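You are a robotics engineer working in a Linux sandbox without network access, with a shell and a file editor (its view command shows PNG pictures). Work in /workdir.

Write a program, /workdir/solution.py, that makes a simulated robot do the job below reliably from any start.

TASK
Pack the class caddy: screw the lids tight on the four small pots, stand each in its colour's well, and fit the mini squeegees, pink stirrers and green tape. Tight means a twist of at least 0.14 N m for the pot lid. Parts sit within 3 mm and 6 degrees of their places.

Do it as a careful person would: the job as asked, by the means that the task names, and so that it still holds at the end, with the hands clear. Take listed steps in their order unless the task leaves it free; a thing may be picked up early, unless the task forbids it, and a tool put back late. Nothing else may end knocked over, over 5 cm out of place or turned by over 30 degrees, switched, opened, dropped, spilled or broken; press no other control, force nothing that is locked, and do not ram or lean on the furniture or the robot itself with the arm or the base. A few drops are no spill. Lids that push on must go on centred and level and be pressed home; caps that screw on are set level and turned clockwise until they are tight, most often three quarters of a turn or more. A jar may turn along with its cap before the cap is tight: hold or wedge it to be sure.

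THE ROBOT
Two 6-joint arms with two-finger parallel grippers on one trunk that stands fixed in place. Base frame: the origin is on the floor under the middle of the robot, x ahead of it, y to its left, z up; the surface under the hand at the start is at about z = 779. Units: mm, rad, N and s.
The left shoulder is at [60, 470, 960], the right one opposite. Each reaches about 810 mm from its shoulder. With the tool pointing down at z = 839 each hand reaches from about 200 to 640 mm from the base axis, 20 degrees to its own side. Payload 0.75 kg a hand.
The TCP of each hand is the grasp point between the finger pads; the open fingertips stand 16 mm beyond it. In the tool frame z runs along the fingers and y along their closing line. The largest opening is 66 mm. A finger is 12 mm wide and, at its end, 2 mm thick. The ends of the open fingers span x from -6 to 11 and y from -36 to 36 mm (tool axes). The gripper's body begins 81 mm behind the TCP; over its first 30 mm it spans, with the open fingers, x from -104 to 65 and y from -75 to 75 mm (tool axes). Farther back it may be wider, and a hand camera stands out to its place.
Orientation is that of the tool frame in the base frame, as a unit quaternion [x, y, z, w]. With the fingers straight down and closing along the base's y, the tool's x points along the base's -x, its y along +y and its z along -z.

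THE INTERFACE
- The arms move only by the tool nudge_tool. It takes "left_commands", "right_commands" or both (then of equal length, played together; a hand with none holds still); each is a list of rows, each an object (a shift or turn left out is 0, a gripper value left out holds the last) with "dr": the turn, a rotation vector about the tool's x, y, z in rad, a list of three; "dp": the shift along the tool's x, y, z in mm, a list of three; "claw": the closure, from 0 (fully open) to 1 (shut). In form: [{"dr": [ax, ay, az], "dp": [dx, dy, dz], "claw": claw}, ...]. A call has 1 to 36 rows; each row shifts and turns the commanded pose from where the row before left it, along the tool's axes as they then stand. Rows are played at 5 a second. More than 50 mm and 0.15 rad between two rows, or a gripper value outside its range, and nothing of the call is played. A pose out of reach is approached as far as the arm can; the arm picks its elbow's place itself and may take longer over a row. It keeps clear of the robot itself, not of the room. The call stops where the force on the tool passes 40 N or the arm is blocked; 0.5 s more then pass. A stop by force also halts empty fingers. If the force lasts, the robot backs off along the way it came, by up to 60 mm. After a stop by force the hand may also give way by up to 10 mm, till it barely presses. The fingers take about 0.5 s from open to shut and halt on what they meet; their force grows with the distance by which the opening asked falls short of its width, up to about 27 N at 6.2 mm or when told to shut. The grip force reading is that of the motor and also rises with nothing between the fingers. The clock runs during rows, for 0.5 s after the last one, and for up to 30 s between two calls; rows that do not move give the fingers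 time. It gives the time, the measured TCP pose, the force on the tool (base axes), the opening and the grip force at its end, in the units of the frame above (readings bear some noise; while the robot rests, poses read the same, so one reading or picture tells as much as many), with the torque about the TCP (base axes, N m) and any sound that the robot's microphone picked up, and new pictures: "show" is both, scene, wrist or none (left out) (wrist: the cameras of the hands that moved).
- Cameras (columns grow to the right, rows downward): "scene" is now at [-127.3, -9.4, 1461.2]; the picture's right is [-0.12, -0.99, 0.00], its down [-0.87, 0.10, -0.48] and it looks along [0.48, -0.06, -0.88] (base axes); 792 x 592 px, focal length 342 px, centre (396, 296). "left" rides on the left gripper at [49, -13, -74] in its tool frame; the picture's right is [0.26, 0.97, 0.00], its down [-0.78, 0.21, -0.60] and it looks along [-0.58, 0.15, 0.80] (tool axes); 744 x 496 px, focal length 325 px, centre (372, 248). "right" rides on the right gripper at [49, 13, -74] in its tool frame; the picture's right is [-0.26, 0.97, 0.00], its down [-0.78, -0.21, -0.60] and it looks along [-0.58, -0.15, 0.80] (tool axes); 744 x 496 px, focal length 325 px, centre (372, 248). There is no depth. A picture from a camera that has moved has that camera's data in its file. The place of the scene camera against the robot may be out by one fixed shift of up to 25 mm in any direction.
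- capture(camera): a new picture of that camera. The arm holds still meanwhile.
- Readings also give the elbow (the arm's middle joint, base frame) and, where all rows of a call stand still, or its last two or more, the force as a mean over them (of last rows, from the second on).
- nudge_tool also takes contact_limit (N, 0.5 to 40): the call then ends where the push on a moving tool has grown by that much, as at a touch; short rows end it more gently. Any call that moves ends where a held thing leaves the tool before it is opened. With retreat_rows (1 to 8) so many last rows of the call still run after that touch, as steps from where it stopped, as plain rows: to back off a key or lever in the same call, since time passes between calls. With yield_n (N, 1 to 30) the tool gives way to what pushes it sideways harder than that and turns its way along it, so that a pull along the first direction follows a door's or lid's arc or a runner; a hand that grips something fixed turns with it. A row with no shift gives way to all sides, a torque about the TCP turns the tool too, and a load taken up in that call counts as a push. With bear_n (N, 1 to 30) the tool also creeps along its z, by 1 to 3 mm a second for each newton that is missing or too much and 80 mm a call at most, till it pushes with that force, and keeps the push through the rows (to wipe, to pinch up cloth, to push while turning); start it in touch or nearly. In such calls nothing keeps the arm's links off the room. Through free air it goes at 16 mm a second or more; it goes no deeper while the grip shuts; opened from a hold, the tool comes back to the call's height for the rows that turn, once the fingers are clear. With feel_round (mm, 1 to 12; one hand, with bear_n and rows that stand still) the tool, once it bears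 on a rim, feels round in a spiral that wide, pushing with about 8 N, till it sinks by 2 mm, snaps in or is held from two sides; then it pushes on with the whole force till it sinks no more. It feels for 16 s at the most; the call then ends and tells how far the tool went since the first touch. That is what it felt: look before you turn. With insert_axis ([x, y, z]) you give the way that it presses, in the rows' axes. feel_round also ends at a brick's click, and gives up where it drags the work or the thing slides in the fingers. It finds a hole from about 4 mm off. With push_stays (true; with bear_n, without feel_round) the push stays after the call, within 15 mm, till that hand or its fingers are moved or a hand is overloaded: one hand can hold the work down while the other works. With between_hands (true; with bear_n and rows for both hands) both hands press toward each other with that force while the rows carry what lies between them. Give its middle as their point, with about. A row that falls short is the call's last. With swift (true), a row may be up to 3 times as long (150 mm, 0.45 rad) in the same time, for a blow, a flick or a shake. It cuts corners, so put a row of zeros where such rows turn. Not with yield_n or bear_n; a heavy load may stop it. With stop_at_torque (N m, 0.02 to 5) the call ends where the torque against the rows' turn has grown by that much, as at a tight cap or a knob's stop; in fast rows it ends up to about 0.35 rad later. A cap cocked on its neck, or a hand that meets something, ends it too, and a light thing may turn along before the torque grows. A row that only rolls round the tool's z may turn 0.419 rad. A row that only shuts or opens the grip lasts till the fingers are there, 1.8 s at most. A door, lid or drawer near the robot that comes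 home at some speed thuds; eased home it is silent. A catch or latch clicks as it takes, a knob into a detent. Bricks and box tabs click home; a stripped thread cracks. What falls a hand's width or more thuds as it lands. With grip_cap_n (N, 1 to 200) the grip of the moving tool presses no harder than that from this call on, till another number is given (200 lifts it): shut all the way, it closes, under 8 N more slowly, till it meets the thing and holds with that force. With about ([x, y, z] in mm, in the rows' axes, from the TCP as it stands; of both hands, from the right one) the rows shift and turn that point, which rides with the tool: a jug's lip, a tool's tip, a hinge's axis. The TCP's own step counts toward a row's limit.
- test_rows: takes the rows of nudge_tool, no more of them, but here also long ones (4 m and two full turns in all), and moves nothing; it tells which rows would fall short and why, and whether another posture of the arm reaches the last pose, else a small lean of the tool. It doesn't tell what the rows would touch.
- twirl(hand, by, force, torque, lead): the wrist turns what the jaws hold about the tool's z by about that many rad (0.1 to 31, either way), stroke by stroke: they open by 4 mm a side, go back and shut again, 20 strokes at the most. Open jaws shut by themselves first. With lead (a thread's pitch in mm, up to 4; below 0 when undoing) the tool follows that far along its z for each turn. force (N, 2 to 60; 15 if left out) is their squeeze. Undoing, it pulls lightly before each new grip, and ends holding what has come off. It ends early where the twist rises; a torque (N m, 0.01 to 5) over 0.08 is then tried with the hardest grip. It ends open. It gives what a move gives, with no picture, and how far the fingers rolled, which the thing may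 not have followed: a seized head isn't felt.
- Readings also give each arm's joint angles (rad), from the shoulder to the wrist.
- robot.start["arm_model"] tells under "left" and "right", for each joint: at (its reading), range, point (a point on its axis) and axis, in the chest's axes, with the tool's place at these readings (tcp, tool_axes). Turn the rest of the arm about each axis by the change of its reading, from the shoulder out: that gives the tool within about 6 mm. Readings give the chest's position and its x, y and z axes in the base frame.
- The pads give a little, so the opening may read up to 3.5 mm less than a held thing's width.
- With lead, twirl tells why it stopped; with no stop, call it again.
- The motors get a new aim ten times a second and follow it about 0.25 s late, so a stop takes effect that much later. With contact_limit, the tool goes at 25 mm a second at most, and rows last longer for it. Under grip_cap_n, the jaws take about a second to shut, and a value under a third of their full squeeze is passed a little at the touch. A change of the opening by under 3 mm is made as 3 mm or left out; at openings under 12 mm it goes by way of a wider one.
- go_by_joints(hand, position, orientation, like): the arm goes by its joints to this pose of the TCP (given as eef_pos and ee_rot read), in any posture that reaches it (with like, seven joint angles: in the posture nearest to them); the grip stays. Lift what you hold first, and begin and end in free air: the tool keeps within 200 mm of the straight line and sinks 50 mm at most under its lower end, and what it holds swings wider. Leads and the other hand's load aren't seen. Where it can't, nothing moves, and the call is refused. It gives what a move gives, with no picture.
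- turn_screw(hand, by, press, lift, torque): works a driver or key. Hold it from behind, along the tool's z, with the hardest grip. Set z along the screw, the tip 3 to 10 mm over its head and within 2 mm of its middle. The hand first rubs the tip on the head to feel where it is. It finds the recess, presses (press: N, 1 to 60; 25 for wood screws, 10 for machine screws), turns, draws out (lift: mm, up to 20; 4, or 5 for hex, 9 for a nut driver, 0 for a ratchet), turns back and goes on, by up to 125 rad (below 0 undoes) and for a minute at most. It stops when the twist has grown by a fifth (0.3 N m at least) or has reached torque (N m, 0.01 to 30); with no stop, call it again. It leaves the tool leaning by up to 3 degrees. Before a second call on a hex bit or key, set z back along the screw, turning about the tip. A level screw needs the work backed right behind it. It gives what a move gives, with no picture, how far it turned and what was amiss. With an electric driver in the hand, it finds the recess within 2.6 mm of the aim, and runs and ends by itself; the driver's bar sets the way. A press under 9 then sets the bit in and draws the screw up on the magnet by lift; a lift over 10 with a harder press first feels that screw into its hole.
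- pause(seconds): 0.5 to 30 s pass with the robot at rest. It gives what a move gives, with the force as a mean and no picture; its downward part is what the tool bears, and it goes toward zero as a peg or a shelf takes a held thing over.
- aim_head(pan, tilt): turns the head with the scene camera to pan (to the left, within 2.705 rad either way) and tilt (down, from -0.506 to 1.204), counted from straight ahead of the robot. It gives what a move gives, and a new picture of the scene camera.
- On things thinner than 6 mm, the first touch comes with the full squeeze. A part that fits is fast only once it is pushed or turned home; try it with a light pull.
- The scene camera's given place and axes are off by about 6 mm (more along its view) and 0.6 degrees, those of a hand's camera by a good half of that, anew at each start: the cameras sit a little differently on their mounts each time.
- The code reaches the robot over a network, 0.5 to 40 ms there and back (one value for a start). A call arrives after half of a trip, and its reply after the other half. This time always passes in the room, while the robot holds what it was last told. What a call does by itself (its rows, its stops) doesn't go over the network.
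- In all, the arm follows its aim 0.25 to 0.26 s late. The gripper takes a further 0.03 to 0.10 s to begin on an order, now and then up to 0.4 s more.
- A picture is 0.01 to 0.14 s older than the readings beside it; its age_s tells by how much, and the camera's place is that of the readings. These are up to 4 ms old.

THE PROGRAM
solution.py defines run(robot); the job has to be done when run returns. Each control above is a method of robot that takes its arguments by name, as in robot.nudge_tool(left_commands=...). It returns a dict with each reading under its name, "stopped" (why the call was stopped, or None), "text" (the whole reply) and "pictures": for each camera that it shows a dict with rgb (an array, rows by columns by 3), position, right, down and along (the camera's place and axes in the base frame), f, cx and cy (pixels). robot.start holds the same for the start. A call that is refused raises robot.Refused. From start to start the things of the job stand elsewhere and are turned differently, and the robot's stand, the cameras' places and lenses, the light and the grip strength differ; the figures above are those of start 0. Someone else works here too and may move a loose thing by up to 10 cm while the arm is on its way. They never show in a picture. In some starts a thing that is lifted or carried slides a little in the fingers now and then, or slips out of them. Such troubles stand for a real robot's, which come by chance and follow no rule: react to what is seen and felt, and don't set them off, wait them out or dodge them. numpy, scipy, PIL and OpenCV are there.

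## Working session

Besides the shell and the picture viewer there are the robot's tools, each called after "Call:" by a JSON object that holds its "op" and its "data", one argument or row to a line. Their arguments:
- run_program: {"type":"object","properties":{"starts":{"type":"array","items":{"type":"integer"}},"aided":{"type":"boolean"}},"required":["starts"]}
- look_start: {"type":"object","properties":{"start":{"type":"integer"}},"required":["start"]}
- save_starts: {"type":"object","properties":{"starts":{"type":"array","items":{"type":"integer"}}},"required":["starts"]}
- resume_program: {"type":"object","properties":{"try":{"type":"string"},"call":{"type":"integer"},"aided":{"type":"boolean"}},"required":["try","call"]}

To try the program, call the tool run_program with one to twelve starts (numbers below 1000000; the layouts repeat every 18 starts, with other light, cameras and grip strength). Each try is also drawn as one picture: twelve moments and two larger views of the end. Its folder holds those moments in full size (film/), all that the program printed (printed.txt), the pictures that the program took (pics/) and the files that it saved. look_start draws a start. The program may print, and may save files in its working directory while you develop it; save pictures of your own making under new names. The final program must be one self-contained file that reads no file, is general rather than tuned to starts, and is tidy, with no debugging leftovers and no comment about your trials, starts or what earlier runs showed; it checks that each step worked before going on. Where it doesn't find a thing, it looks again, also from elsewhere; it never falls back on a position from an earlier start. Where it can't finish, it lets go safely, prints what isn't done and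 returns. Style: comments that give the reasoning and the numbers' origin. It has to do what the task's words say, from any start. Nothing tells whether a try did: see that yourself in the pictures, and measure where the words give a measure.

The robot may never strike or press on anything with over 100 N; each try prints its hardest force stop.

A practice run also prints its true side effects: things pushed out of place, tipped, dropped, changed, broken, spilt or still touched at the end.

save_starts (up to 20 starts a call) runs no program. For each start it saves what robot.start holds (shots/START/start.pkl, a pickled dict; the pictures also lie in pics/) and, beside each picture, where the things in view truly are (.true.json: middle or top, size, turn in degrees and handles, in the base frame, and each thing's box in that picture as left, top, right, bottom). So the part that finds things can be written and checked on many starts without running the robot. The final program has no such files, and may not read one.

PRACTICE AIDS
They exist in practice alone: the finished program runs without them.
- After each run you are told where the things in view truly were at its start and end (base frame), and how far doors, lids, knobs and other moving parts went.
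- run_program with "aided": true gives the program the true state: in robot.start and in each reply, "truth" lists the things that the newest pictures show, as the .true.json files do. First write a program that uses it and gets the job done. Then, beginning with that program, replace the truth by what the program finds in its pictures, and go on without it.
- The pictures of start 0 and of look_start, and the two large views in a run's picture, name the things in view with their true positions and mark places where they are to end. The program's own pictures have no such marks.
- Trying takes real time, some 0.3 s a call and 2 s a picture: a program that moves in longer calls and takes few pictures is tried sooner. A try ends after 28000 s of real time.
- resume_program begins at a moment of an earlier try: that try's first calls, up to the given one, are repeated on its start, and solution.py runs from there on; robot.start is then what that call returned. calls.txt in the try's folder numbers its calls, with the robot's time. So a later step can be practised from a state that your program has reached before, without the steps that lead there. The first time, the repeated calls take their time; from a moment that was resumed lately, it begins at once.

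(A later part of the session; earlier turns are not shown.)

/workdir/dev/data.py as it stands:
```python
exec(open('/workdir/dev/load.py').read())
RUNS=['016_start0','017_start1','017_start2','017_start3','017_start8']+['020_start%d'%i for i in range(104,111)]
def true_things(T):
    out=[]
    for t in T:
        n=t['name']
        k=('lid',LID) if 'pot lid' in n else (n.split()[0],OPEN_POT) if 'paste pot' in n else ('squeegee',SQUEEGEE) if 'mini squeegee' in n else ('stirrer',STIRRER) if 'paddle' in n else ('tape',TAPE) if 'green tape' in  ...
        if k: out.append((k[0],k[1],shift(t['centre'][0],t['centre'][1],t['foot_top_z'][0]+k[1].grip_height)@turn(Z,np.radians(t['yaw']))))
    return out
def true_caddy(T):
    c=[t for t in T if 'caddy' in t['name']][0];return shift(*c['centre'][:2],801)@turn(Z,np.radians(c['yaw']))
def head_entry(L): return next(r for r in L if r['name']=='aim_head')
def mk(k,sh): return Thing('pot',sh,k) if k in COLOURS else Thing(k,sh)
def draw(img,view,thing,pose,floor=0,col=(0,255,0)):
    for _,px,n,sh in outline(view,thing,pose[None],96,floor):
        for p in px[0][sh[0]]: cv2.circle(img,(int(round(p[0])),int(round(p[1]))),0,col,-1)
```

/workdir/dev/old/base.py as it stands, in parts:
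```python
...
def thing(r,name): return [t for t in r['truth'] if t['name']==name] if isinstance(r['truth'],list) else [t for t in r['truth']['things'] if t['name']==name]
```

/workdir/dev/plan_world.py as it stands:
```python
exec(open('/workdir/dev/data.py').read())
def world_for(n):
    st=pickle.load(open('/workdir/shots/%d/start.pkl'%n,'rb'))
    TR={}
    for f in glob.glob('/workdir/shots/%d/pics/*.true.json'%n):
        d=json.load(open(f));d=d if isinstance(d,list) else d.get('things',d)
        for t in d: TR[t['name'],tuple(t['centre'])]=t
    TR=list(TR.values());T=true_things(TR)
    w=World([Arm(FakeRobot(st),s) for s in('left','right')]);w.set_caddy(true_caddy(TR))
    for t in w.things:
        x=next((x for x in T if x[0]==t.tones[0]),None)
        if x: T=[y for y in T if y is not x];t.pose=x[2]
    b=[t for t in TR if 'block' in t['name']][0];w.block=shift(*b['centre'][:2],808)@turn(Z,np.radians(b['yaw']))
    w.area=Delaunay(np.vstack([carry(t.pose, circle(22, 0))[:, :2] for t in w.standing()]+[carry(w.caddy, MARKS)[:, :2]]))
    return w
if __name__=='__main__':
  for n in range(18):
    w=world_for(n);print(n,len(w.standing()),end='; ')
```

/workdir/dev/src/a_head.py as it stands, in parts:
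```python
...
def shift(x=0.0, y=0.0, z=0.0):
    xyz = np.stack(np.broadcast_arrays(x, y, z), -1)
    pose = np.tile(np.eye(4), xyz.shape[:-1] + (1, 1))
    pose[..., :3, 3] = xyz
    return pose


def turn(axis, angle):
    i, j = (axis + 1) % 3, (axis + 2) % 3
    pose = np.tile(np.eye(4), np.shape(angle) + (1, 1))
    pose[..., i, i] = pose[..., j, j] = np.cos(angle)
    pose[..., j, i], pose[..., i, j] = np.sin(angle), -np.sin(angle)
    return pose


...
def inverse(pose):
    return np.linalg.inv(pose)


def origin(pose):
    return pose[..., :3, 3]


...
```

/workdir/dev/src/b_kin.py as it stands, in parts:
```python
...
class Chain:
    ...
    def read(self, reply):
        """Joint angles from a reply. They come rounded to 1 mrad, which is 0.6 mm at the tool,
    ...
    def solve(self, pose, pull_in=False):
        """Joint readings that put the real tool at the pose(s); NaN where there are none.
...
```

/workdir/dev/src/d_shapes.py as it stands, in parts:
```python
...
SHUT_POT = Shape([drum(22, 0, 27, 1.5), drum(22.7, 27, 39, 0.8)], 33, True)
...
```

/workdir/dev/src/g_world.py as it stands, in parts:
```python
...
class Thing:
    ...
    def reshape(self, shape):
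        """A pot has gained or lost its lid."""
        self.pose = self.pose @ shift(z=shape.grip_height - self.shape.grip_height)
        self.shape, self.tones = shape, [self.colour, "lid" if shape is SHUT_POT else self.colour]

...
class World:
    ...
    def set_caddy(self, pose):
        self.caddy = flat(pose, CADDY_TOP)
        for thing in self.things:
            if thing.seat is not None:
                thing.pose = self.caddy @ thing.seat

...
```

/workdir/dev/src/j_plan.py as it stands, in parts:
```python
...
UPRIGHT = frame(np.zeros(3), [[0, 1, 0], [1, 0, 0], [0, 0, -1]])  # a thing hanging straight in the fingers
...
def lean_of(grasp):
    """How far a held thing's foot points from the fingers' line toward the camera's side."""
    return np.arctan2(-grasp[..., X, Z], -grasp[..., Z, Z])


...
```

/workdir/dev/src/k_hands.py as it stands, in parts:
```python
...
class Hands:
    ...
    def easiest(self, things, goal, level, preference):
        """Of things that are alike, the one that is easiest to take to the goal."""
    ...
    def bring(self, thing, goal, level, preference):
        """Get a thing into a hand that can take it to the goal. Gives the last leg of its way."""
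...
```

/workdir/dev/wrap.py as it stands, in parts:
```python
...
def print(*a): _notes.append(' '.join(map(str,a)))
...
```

View /tmp/ov.png

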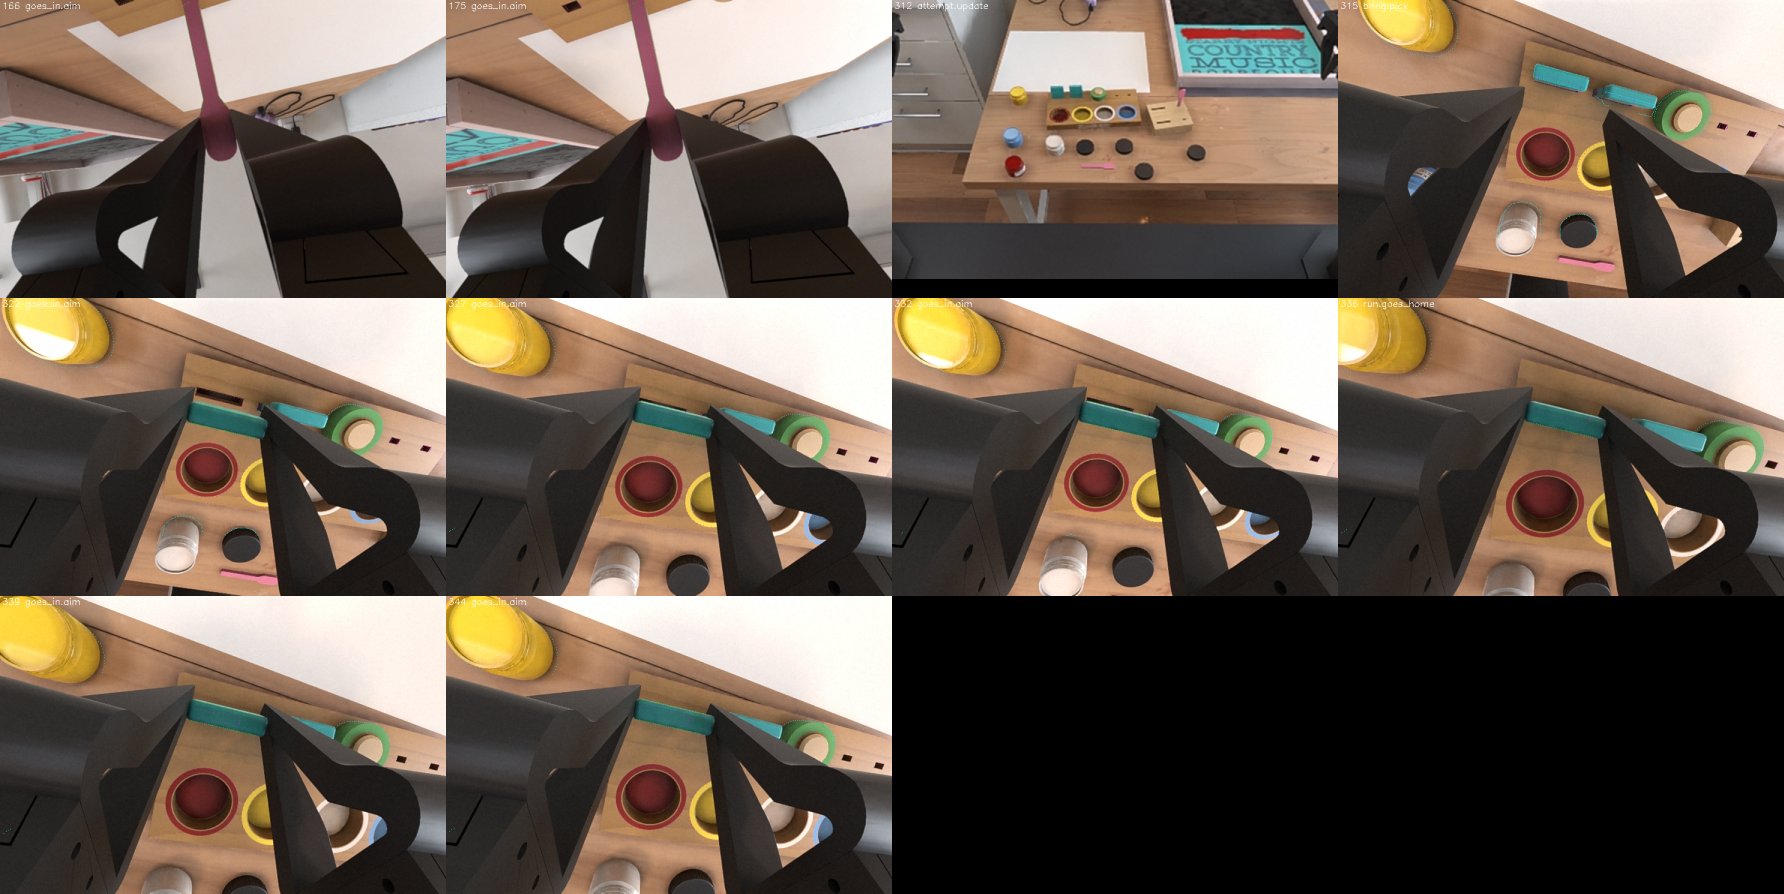

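```bash
cd /workdir; cat > dev/plan_dry.py <<'E'
# plan_dry.py drag layouts... : the planner's routes for the packing, with the pots in their wells
__name__='x'
exec(open('/workdir/dev/plan_world.py').read())
class FH(Hands):
    def pick(s,arm,thing,tool):
        arm.q=arm.solve(tool);thing.grasp=inverse(tool)@thing.pose
        g=thing.grasp;lean=lean_of(g);thing.grasp=shift(g[0,3],0,g[2,3])@turn(Y,lean)@UPRIGHT;arm.load=thing;arm.width=thing.shape.width-1.2;thing.slot=None;s.txt+=' %s%+.2f'%(arm.side[0].upper(),lean)
    def put_down(s,arm,pose):
        t=arm.load;t.pose=pose;t.grasp=arm.load=None;s.txt+='>'
drag=float(sys.argv[1])
for n in map(int,sys.argv[2:]):
    w=world_for(n);h=FH(w,None);h.txt='';t0=time.time();c=origin(w.caddy).round();w.caddy=w.caddy@shift(y=-drag);w.lids=[]
    for p in w.pots: p.reshape(SHUT_POT);p.seat=p.seats[0]
    w.set_caddy(w.caddy)
    for ts,i in [(w.squeegees,0),(w.squeegees,1),(w.stirrers,0),(w.stirrers,1),([w.tape],0)]:
      ts=[t for t in ts if t.seat is None];seat=ts[0].seats[i]
      h.txt+=' |'+ts[0].name[:2];pref=any_grip if ts[0].shape.is_round else partial(foot_in_sight,ts[0].shape)
      try:
        t=h.easiest(ts,w.caddy@seat,801,pref);leg=h.bring(t,w.caddy@seat,801,pref);h.txt+=' c%.0f'%leg.cost
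        t.pose=leg.pose;t.seat=seat;t.grasp=leg.arm.load=None
      except Setback as e:
        h.txt+=' FAIL'
        for a in w.arms: a.load=None
    print(n,c[:2],h.txt,flush=True)
E
(python3 dev/plan_dry.py 0 $(seq 0 17) > /tmp/p0.txt &  python3 dev/plan_dry.py 35 $(seq 0 17) > /tmp/p35.txt; wait); cat /tmp/p0.txt; echo; cat /tmp/p35.txt
```

```text
0 [438.  44.]  |sq R+0.79> L+0.79 c2 |sq R-0.52> L+0.79 c3 |st R+0.26 c0 |st R-0.13 c1 |ta R-0.39 c2
1 [465. -65.]  |sq R+0.79 c4 |sq R+0.52 c4 |st R-0.00 c0 |st R-0.13 c1 |ta R-0.13 c0
2 [540.  20.]  |sq R-0.92> L+0.79 c1 |sq R-0.52> L+0.79 c3 |st R+0.65 c9 |st R+0.52 c2 |ta R-0.00> L-0.65 c5
3 [ 516. -109.]  |sq R+0.92 c4 |sq R-0.52 c19 |st R-0.13 c0 |st R-0.13 c1 |ta R-0.26 c0
4 [533. -71.]  |sq R+0.79> L+0.79 c2 |sq R-0.52> R+0.92 c8 |st R+0.26 c0 |st R-0.13 c1 |ta R-0.39 c2
5 [426.  33.]  |sq R+0.79> L+0.79 c2 |sq R-0.52> L+0.92 c5 |st R+0.26 c0 |st R-0.13 c1 |ta R-0.39 c2
6 [543.  43.]  |sq R-0.92> L+0.79 c1 |sq R-0.52> L+0.79 c3 |st R+0.92 c10 |st R+0.52 c8 |ta L-0.65 c3
7 [546. -30.]  |sq R-0.92> L+0.79 c1 |sq R-0.52> L+0.92 c8 |st R+0.52 c0 |st R+0.39 c2 |ta R-0.79 c4
8 [588. -19.]  |sq R-1.05> L+0.79 c2 |sq FAIL |st R+0.65 c11 |st R+0.52 c5 |ta FAIL
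9 [548.  31.]  |sq R+0.79> L+0.79 c1 |sq R-0.52> L+0.79 c3 |st R+0.79 c10 |st R+0.52 c3 |ta R-0.00> L-0.79 c9
10 [530.  41.]  |sq R+0.79> L+0.79 c1 |sq R-0.52> L+0.79 c3 |st R+0.79 c10 |st R+0.52 c2 |ta L-0.65 c3
11 [508. -56.]  |sq R-0.92> L+0.79 c1 |sq R-0.52> R+0.79 c3 |st R+0.26 c0 |st R-0.13 c1 |ta R-0.26 c2
12 [ 489. -127.]  |sq R+0.39 c1 |sq R+0.26 c3 |st R-0.00 c0 |st R-0.00 c1 |ta R-0.13 c0
13 [483. -39.]  |sq R-0.92> L+0.79 c1 |sq R-0.52> L+0.79 c3 |st R+0.13 c0 |st R-0.13 c1 |ta R-0.26 c1
14 [470. -17.]  |sq R-0.92> L+0.79 c1 |sq R-0.52> L+0.79 c3 |st R+0.13 c0 |st R-0.13 c1 |ta R-0.26 c1
15 [526. -11.]  |sq R+0.79> L+0.79 c1 |sq R-0.52> L+0.79 c3 |st R+0.52 c1 |st R+0.39 c2 |ta R-0.79 c5
16 [476.  79.]  |sq R+0.79> L+0.79 c2 |sq R-0.52> L+0.79 c3 |st R+0.65 c10 |st R+0.52 c2 |ta R-0.00> L+0.26 c0
17 [520.  21.]  |sq R+0.79> L+0.79 c1 |sq R-0.52> L+0.79 c3 |st R+0.52 c1 |st R+0.39 c2 |ta R+0.65 c10

0 [438.  44.]  |sq R+0.79> L+0.79 c2 |sq R-0.52> R-1.18> L+0.92 c5 |st R-0.13 c0 |st R-0.13 c1 |ta R-0.26 c2
1 [465. -65.]  |sq R+0.65 c2 |sq R+0.52 c4 |st R-0.00 c0 |st R-0.13 c1 |ta R-0.00 c0
2 [540.  20.]  |sq R+0.79> L+0.79 c1 |sq R-0.52> L+0.79 c3 |st R+0.52 c1 |st R+0.39 c2 |ta R-0.79 c5
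3 [ 516. -109.]  |sq R+0.52 c2 |sq R+0.26 c4 |st R-0.00 c0 |st R-0.13 c1 |ta R-0.13 c0
4 [533. -71.]  |sq R-0.79> L+0.79 c1 |sq R-0.52> R+0.79 c4 |st R-0.13 c0 |st R-0.13 c1 |ta R-0.26 c0
5 [426.  33.]  |sq R+0.92> L+0.92 c2 |sq FAIL |st R+0.13 c0 |st R-0.13 c1 |ta R-0.26 c0
6 [543.  43.]  |sq R-0.92> L+0.79 c1 |sq R-0.52> L+0.79 c3 |st R+0.52 c5 |st R+0.52 c1 |ta L-0.65 c2
7 [546. -30.]  |sq R-0.92> L+0.79 c1 |sq R-0.52> L+0.79 c4 |st R+0.39 c0 |st R+0.26 c2 |ta R+0.52 c2
8 [588. -19.]  |sq R-1.05> L+0.79 c1 |sq R-0.52> L+0.92 c8 |st R+0.52 c1 |st R+0.39 c2 |ta R-0.79 c5
9 [548.  31.]  |sq FAIL |sq FAIL |st R+0.52 c3 |st R+0.52 c1 |ta R+0.65 c11
10 [530.  41.]  |sq R+0.79> L+0.79 c2 |sq R-0.52> L+0.79 c3 |st R+0.52 c1 |st R+0.39 c2 |ta L+0.52 c1
11 [508. -56.]  |sq R+0.92 c6 |sq R-0.52 c19 |st R-0.13 c0 |st R-0.13 c1 |ta R-0.26 c0
12 [ 489. -127.]  |sq R+0.39 c0 |sq R+0.26 c3 |st R-0.00 c0 |st R-0.13 c1 |ta R-0.00 c0
13 [483. -39.]  |sq R+1.18> L+0.79 c1 |sq R-0.52 c20 |st R-0.00 c0 |st R-0.13 c1 |ta R-0.26 c0
14 [470. -17.]  |sq R+0.79> L+0.79 c2 |sq R-0.52> L+0.79 c3 |st R-0.00 c0 |st R-0.13 c1 |ta R-0.26 c0
15 [526. -11.]  |sq R+0.79> L+0.79 c1 |sq R-0.52> L+0.79 c3 |st R+0.26 c0 |st R-0.13 c1 |ta R-0.39 c3
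16 [476.  79.]  |sq R+1.18> L+0.79 c2 |sq R-0.52> L+0.92 c5 |st R+0.52 c1 |st R+0.39 c2 |ta R-0.00> L+0.13 c0
17 [520.  21.]  |sq R-0.92> L+0.79 c1 |sq R-0.52> L+0.79 c3 |st R+0.39 c0 |st R+0.26 c2 |ta R-0.79 c5
```

```bash
cd /workdir/dev/src; wc -l *.py; cat a_head.py b_kin.py c_arm.py d_shapes.py
```

```text
  110 a_head.py
  101 b_kin.py
  115 c_arm.py
   93 d_shapes.py
  192 e_view.py
   79 f_sight.py
  232 g_world.py
   84 h_calib.py
  129 i_survey.py
  146 j_plan.py
  175 k_hands.py
  120 l_pack.py
  204 m_lids.py
   94 n_job.py
 1874 total
"""Pack the class caddy with two arms.

Lengths are in mm and angles in rad. A pose is a 4 x 4 matrix; arrays of poses broadcast.
"""
import copy
import itertools
from collections import Counter
from contextlib import suppress
from functools import partial

import cv2
import numpy as np
from scipy.optimize import least_squares
from scipy.spatial import Delaunay
from scipy.spatial.transform import Rotation


class Setback(Exception):
    """A step did not work out; looking again and trying anew may help."""


# ---------------------------------------------------------------------------------------------
# Poses
# ---------------------------------------------------------------------------------------------

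X, Y, Z = 0, 1, 2


def shift(x=0.0, y=0.0, z=0.0):
    xyz = np.stack(np.broadcast_arrays(x, y, z), -1)
    pose = np.tile(np.eye(4), xyz.shape[:-1] + (1, 1))
    pose[..., :3, 3] = xyz
    return pose


def turn(axis, angle):
    i, j = (axis + 1) % 3, (axis + 2) % 3
    pose = np.tile(np.eye(4), np.shape(angle) + (1, 1))
    pose[..., i, i] = pose[..., j, j] = np.cos(angle)
    pose[..., j, i], pose[..., i, j] = np.sin(angle), -np.sin(angle)
    return pose


def frame(position, axes):
    pose = np.eye(4)
    pose[:3, :3], pose[:3, 3] = axes, position
    return pose


def step_pose(step):
    """The pose for a step of six numbers: a shift and a rotation vector."""
    return frame(step[:3], cv2.Rodrigues(np.array(step[3:], float))[0])


def step_between(start, end):
    """The step, in the axes of start, that leads from one pose to the other."""
    pose = inverse(start) @ end
    return np.concatenate([pose[..., :3, 3], Rotation.from_matrix(pose[..., :3, :3]).as_rotvec()], -1)


def inverse(pose):
    return np.linalg.inv(pose)


def origin(pose):
    return pose[..., :3, 3]


def carry(pose, points):
    """Points (n x 3) given in the frame of the pose(s), seen from the outer frame."""
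    return points @ np.swapaxes(pose[..., :3, :3], -1, -2) + pose[..., None, :3, 3]


def yaw_of(pose):
    return np.arctan2(pose[..., Y, X], pose[..., X, X])


def tilt_of(pose):
    return np.arccos(np.clip(pose[..., Z, Z], -1, 1))


def length(vectors):
    return np.linalg.norm(vectors, axis=-1)


def unit(vectors):
    return vectors / np.maximum(length(vectors), 1e-9)[..., None]


def apart(a, b):
    """Distance between two poses along the table."""
    return length(origin(a)[..., :2] - origin(b)[..., :2])


def grid(xs, ys, pitch):
    """Shifts that cover a rectangle."""
    x, y = np.meshgrid(np.arange(xs[0], xs[1] + 0.01, pitch), np.arange(ys[0], ys[1] + 0.01, pitch))
    return shift(x.ravel(), y.ravel())


def combine(outer, inner):
    """Every pose of one array after every pose of another."""
    return (outer[:, None] @ inner).reshape(-1, 4, 4)


def spins(count):
    return turn(Z, np.arange(count) * 2 * np.pi / count)


DOWN = turn(Y, np.pi)  # the tool with its fingers straight down


# ---------------------------------------------------------------------------------------------
# Kinematics
# ---------------------------------------------------------------------------------------------

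# Links as robot.start["arm_model"] gives them; the upper arm is cranked by 59.55 mm.
CRANK, UPPER_ARM, FOREARM, HAND = 59.55, 300.0, 300.0, 199.7
UPPER_SPAN, CRANK_ANGLE = np.hypot(CRANK, UPPER_ARM), np.arctan2(CRANK, UPPER_ARM)
WAIST, SHOULDER, ELBOW, SWIVEL, WRIST, ROLL = range(6)
# The joints' ranges, less a margin. The elbow stays 0.28 rad and the wrist 0.2 rad short of
# straight: there the robot, which is sent poses and not angles, could choose another posture.
JOINT_MIN = np.array([-2.9, -1.7, CRANK_ANGLE + 0.28, -2.9, 0.2, -3.0])
JOINT_MAX = np.array([2.9, 1.18, 3.0, 2.9, 2.15, 3.0])
# How far a real arm is expected to differ from its model, after the task's figures: the place
# (3) and tilt (2) of its stand, its joints' zeros (6), its camera's place (3) and turn (3).
ERROR_SPREAD = np.array([8, 8, 12] + [0.01] * 2 + [0.05] * 6 + [2.5, 2.5, 6] + [0.005] * 3)


def tool_reading(reply, side):
    return frame(reply[side + "_eef_pos"], Rotation.from_quat(reply[side + "_ee_rot"]).as_matrix())


def camera_reading(picture):
    axes = np.transpose([picture["right"], picture["down"], picture["along"]])
    return frame(picture["position"], Rotation.from_matrix(axes).as_matrix())


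class Chain:
    """One arm's geometry, both as the robot believes it and as calibrated."""

    def __init__(self, side, start):
        model = start["arm_model"][side]
        self.side = side
        self.shoulder = np.round(np.add(start["chest position"], model["point"][1]))
        handed = np.sign(model["axis"][0][Z])  # the left arm counts its turning joints the other way
        self.signs = np.array([handed, 1, 1, handed, 1, handed])
        self.given_mount = inverse(tool_reading(start, side)) @ camera_reading(start["pictures"][side])
        self.set_errors(np.zeros(len(ERROR_SPREAD)))

    def set_errors(self, errors):
        self.errors = errors
        self.stand = step_pose(np.r_[self.shoulder + errors[:3], errors[3:5], 0])
        self.zeros = errors[5:11]
        self.mount = self.given_mount @ step_pose(errors[11:])

    @staticmethod
    def links(q):
        """Frames of the elbow and of the tool, from the shoulder."""
        q = np.moveaxis(q, -1, 0)
        elbow = turn(Z, q[WAIST]) @ turn(Y, q[SHOULDER]) @ shift(CRANK, 0, UPPER_ARM) @ turn(Y, q[ELBOW])
        wrist = elbow @ shift(z=FOREARM) @ turn(Z, q[SWIVEL]) @ turn(Y, q[WRIST])
        return elbow, wrist @ turn(Z, q[ROLL]) @ shift(z=HAND)

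    def believed(self, q):
        return shift(*self.shoulder) @ self.links(q)[1]

    def elbow(self, q):
        return self.stand @ self.links(q + self.zeros)[0]

    def tool(self, q):
        return self.stand @ self.links(q + self.zeros)[1]

    def camera(self, q):
        return self.tool(q) @ self.mount

    def jacobian(self, q):
        """The tool's step, in its own axes, for each rad of each joint (6 x 6)."""
        return step_between(self.believed(q), self.believed(q + 1e-5 * np.eye(6))).T / 1e-5

    def read(self, reply):
        """Joint angles from a reply. They come rounded to 1 mrad, which is 0.6 mm at the tool,
        so they are blended with the pose reading; each weighs by the inverse of its rounding."""
        q = np.delete(reply[self.side + "_joint angles"], 2) * self.signs
        weights = np.array([10, 10, 10, 1500, 1500, 1500])
        rows = np.vstack([self.jacobian(q) * weights[:, None], 3000 * np.eye(6)])
        misfit = step_between(self.believed(q), tool_reading(reply, self.side)) * weights
        return q + np.linalg.lstsq(rows, np.r_[misfit, np.zeros(6)], rcond=None)[0]

    def solve(self, pose, pull_in=False):
        """Joint readings that put the real tool at the pose(s); NaN where there are none.
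        With pull_in, a pose that is too far out is brought in level toward the shoulder."""
        pose = inverse(self.stand) @ pose
        wrist = origin(pose) - HAND * pose[..., :3, Z]
        out, up = length(wrist[..., :2]), wrist[..., Z]
        straight, bent = UPPER_SPAN ** 2 + FOREARM ** 2, 2 * UPPER_SPAN * FOREARM
        if pull_in:
            reach = straight + bent * np.cos(JOINT_MIN[ELBOW] - CRANK_ANGLE + self.zeros[ELBOW] + 0.05)
            out = np.minimum(out, np.sqrt(np.maximum(reach - up ** 2, 1.0)))
        bend = np.arccos(np.clip((out ** 2 + up ** 2 - straight) / bent, -1, 1))
        rise = np.arctan2(out, up) - np.arctan2(FOREARM * np.sin(bend), UPPER_SPAN + FOREARM * np.cos(bend))
        waist = np.arctan2(wrist[..., Y], wrist[..., X])
        rest = turn(Y, -rise - bend) @ turn(Z, -waist) @ pose
        q = np.stack([waist, rise - CRANK_ANGLE, bend + CRANK_ANGLE,
                      np.arctan2(rest[..., Y, Z], rest[..., X, Z]), tilt_of(rest),
                      np.arctan2(rest[..., Z, Y], -rest[..., Z, X])], -1) - self.zeros
        return np.where(np.all((q >= JOINT_MIN) & (q <= JOINT_MAX), -1, keepdims=True), q, np.nan)


def reached(q):
    return ~np.isnan(q[..., 0])


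# ---------------------------------------------------------------------------------------------
# Driving an arm
# ---------------------------------------------------------------------------------------------

OPEN = 66.0
ROW_SHIFT, ROW_TURN, ROW_ROLL, CALL_ROWS = 45.0, 0.14, 0.4, 36  # just inside nudge_tool's limits
GENTLE = 0.35  # the share of these limits at which a hand moves close to things
# A joint sags under weight and stops short by friction, so its aim must lead it (rad). Both are
# measured in free air: upright (first row), and what is added for each rad of the shoulder's lean.
SAG = np.array([[0, -12.7, -7.5, 0, 0, 0], [0, -14.2, 0, 0, 0, 0]]) / 1000
FRICTION = np.array([[2.4, 10.7, 8.5, 3.2, 4, 2.4], [0, 7.5, 0, 0, 0, 0]]) / 1000
STIFFNESS = np.array([150, 230, 230, 60, 100, 10])  # N m per rad of lead, from the torque readings


class Halted(Setback):
    """The robot ended a move by itself."""


class Arm(Chain):
    """Moves in joint space, since that is where friction and the arm's errors are simple."""

    def __init__(self, robot, side):
        super().__init__(side, robot.start)
        self.robot = robot
        self.load = None  # the thing in the fingers
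        self.take_in(robot.start)
        self.aim_from_here()

    def take_in(self, reply):
        self.reply = reply
        self.q = self.read(reply)
        self.width = reply[self.side + "_width"]

    @property
    def pose(self):
        return self.tool(self.q)

    def lead(self, q, way):
        """For joints that are falling (way -1), at rest (0) or rising (1)."""
        return np.dot([1, q[SHOULDER]], SAG + way * FRICTION)

    def aim_from_here(self):
        self.aim, self.aim_q = tool_reading(self.reply, self.side), self.q.copy()

    def agree_on_aim(self):
        """Rows count from the robot's own aim, which it never tells. go_by_joints sets it outright."""
        aim_q = self.q + self.lead(self.q, 0)
        aim = self.believed(aim_q)
        self.take_in(self.robot.go_by_joints(hand=self.side, position=origin(aim).tolist(),
                                             orientation=Rotation.from_matrix(aim[:3, :3]).as_quat().tolist(),
                                             like=self.reply[self.side + "_joint angles"]))
        self.aim, self.aim_q = aim, aim_q

    def play(self, rows):
        for first in range(0, len(rows), CALL_ROWS):
            self.take_in(self.robot.nudge_tool(**{self.side + "_commands": rows[first:first + CALL_ROWS]}))
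            if self.reply["stopped"] or "out of reach" in self.reply["text"]:
                self.aim_from_here()  # near enough to back off by
                raise Halted(self.reply["stopped"] or f"the {self.side} hand fell short of its aim")

    def send(self, aims, pace=1.0):
        """Lead the motors' aim through these joint angles."""
        rows = []
        for aim_q in aims:
            only_roll = np.abs(aim_q - self.aim_q)[:ROLL].max() < 1e-9
            limits = pace * np.array([ROW_SHIFT, ROW_ROLL if only_roll else ROW_TURN])
            for count in itertools.count(1):
                poses = self.believed(np.linspace(self.aim_q, aim_q, count + 1))
                if np.all(length(step_between(poses[:-1], poses[1:]).reshape(-1, 2, 3)) <= limits):
                    break
            for pose in poses[1:]:
                # The robot rounds each row; doing so here keeps both counts of the aim the same.
                step = step_between(self.aim, pose)
                rows.append({"dp": step[:3].round(1).tolist(), "dr": step[3:].round(4).tolist()})
                self.aim = self.aim @ step_pose(rows[-1]["dp"] + rows[-1]["dr"])
            self.aim_q = aim_q
        self.play(rows + [{}] * (len(rows) > 2))  # after a longer move the arm needs a row to come to rest

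    def follow(self, path, pace=1.0):
        """Take the joints along a path, each aim leading its joint in the way that it is going."""
        at, lead, aims = self.q, self.aim_q - self.q, []
        for q in path:
            moves = np.abs(q - at) > 0.0007  # half a motor's count
            at, lead = np.where(moves, q, at), np.where(moves, self.lead(q, np.sign(q - at)), lead)
            aims.append(at + lead)
        self.send(aims, pace)

    def slide(self, pose):
        """Move the tool along a straight line. It ends about a mm astray, differently each time."""
        start = self.pose
        step = step_between(start, pose)
        count = int(max(length(step[:3]) / ROW_SHIFT, length(step[3:]) / ROW_TURN) / GENTLE) + 1
        path = self.solve(np.array([start @ step_pose(step * (i + 1) / count) for i in range(count)]))
        if not reached(path).all():
            raise Setback(f"the {self.side} arm does not reach there")
        self.follow(path)

    def settle(self, pose, within, tries=4):
        """Slide to a pose, and again while the tool is farther from it than this (in x, y and z)."""
        for _ in range(tries):
            self.slide(pose)
            if length((origin(self.pose) - origin(pose)) / within) < 1:
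                break

    def relax(self):
        """Stop pressing, so that the arm does not jump when it lets go of something."""
        self.send([self.q + self.lead(self.q, 0)])

    def holds(self, shape):
        return abs(self.width - shape.width + 1.2) < 3  # the pads give by about 1.2 mm

    def grip(self, width):
        self.play([{"claw": float(np.clip(1 - width / OPEN, 0, 1))}, {}])


# ---------------------------------------------------------------------------------------------
# The things, as measured in close pictures
# ---------------------------------------------------------------------------------------------

TABLE = 779.0
COLOURS = ("red", "yellow", "white", "blue")

# The caddy's frame lies in the middle of its top, x from the red well to the blue, y to the back.
CADDY_SIZE = np.array([250.0, 125.0, 22.0])
CADDY_TOP = TABLE + CADDY_SIZE[Z]
WELLS = {colour: (x, -28.0) for colour, x in zip(COLOURS, (-90.0, -30.0, 30.0, 90.0))}
RING_RADIUS = 28.0  # outer edge of the painted ring round a well
SLOTS = {"squeegee": [(-95.0, 38.0), (-45.0, 38.0)], "stirrer": [(68.0, 38.0), (103.0, 38.0)]}
SLOT_SIZE = {"squeegee": (37.0, 5.7), "stirrer": (8.7, 4.7)}
PEG, PEG_RADIUS, PEG_HEIGHT = (15.0, 38.0), 12.0, 20.0
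HOLE_DEPTH = 15.0

# The drying block's frame is in the middle of its top too, x from the squeegees to the stirrers.
BLOCK_SIZE = np.array([104.0, 90.0, 29.0])
BLOCK_SLOTS = {"squeegee": [(-24.0, -25.0), (-24.0, 25.0)], "stirrer": [(33.0, -25.0), (33.0, 25.0)]}
BLOCK_DEPTH = 24.0


def circle(radius, z, count=48):
    angles = np.linspace(0, 2 * np.pi, count, endpoint=False)
    return np.stack([radius * np.cos(angles), radius * np.sin(angles), np.full(count, z)], 1)


def drum(radius, low, high, chamfer=0.0):
    ends = [circle(radius - chamfer, low), circle(radius - chamfer, high)] if chamfer else []
    return np.vstack([circle(radius, low + chamfer), circle(radius, high - chamfer)] + ends)


def slab(*levels):
    """A flat convex part from its (width, thickness, height) at several levels."""
    return np.array([[x * width / 2, y * thickness / 2, z] for width, thickness, z in levels
                     for x in (-1, 1) for y in (-1, 1)])


class Box:
    """An obstacle: a box whose upright edges may be rounded, up to a cylinder."""

    def __init__(self, pose, low, high, rounded=False):
        self.into = inverse(pose @ shift(*np.add(low, high) / 2))
        self.half, self.top = np.subtract(high, low) / 2, (pose @ shift(*high))[Z, 3]
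        self.radius = min(self.half[:2]) if rounded else 0.0

    def distance(self, points):
        beyond = np.abs(points @ self.into[:3, :3].T + self.into[:3, 3]) - self.half
        x, y, z = beyond[..., X] + self.radius, beyond[..., Y] + self.radius, beyond[..., Z]
        side = np.hypot(np.maximum(x, 0), np.maximum(y, 0)) + np.minimum(np.maximum(x, y), 0) - self.radius
        return np.hypot(np.maximum(side, 0), np.maximum(z, 0)) + np.minimum(np.maximum(side, z), 0)


class Shape:
    """A thing's form as convex parts, given upright from its foot. Its own frame is at the
    height where it is gripped, and x is the way across which it is gripped."""

    def __init__(self, parts, grip_height, is_round, lying_tilt=np.pi / 2):
        self.parts = [part - [0, 0, grip_height] for part in parts]
        self.points = np.vstack(self.parts)
        self.grip_height, self.is_round = grip_height, is_round
        self.width = 2 * self.points[:, X].max()
        self.radius = length(self.points).max()
        self.upright, self.lying = self.resting(np.eye(4)), self.resting(turn(X, lying_tilt))
        self.alike = spins(24 if is_round else 2)  # turns that leave it looking the same

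    def boxes(self, pose):
        return [Box(pose, part.min(0), part.max(0), self.is_round) for part in self.parts]

    def foot(self, pose):
        """Height of the lowest point."""
        return carry(pose, self.points)[..., Z].min(-1)

    def resting(self, attitude, level=TABLE):
        """The attitude (a turn), set down on a surface."""
        return shift(z=level - self.foot(attitude)) @ attitude


LID = Shape([drum(22.7, 0, 12, 0.8)], 6, True)
OPEN_POT = Shape([drum(22, 0, 27, 1.5), drum(20.25, 26, 36)], 17, True)
SHUT_POT = Shape([drum(22, 0, 27, 1.5), drum(22.7, 27, 39, 0.8)], 33, True)
TAPE = Shape([drum(20.6, 0, 15)], 7.5, True)
PEG_SHAPE = Shape([drum(PEG_RADIUS, 0, PEG_HEIGHT)], 10, True)
# Lying, a squeegee rests on its blade's end and its thicker handle, 0.06 rad off level.
SQUEEGEE = Shape([slab((34, 1.2, 0), (36, 4.3, 5), (36, 4.3, 39)),
                  slab((33.4, 6.2, 39), (35.4, 6.2, 40), (33.4, 8.2, 40), (35.4, 6.2, 51), (33.4, 8.2, 51), (33.4, 6.2, 52))],
                 45, False, np.pi / 2 - 0.06)
STIRRER = Shape([slab((7.85, 3.8, 0), (7.85, 3.8, 53.2)),
                 slab(*[(width, 3.8, z) for width, z in ((7.85, 52.2), (15.6, 60.2), (15.6, 78.8), (14.4, 81.2),
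                                                         (11, 83.2), (6, 84.5), (0.5, 85))])], 69, False)
```

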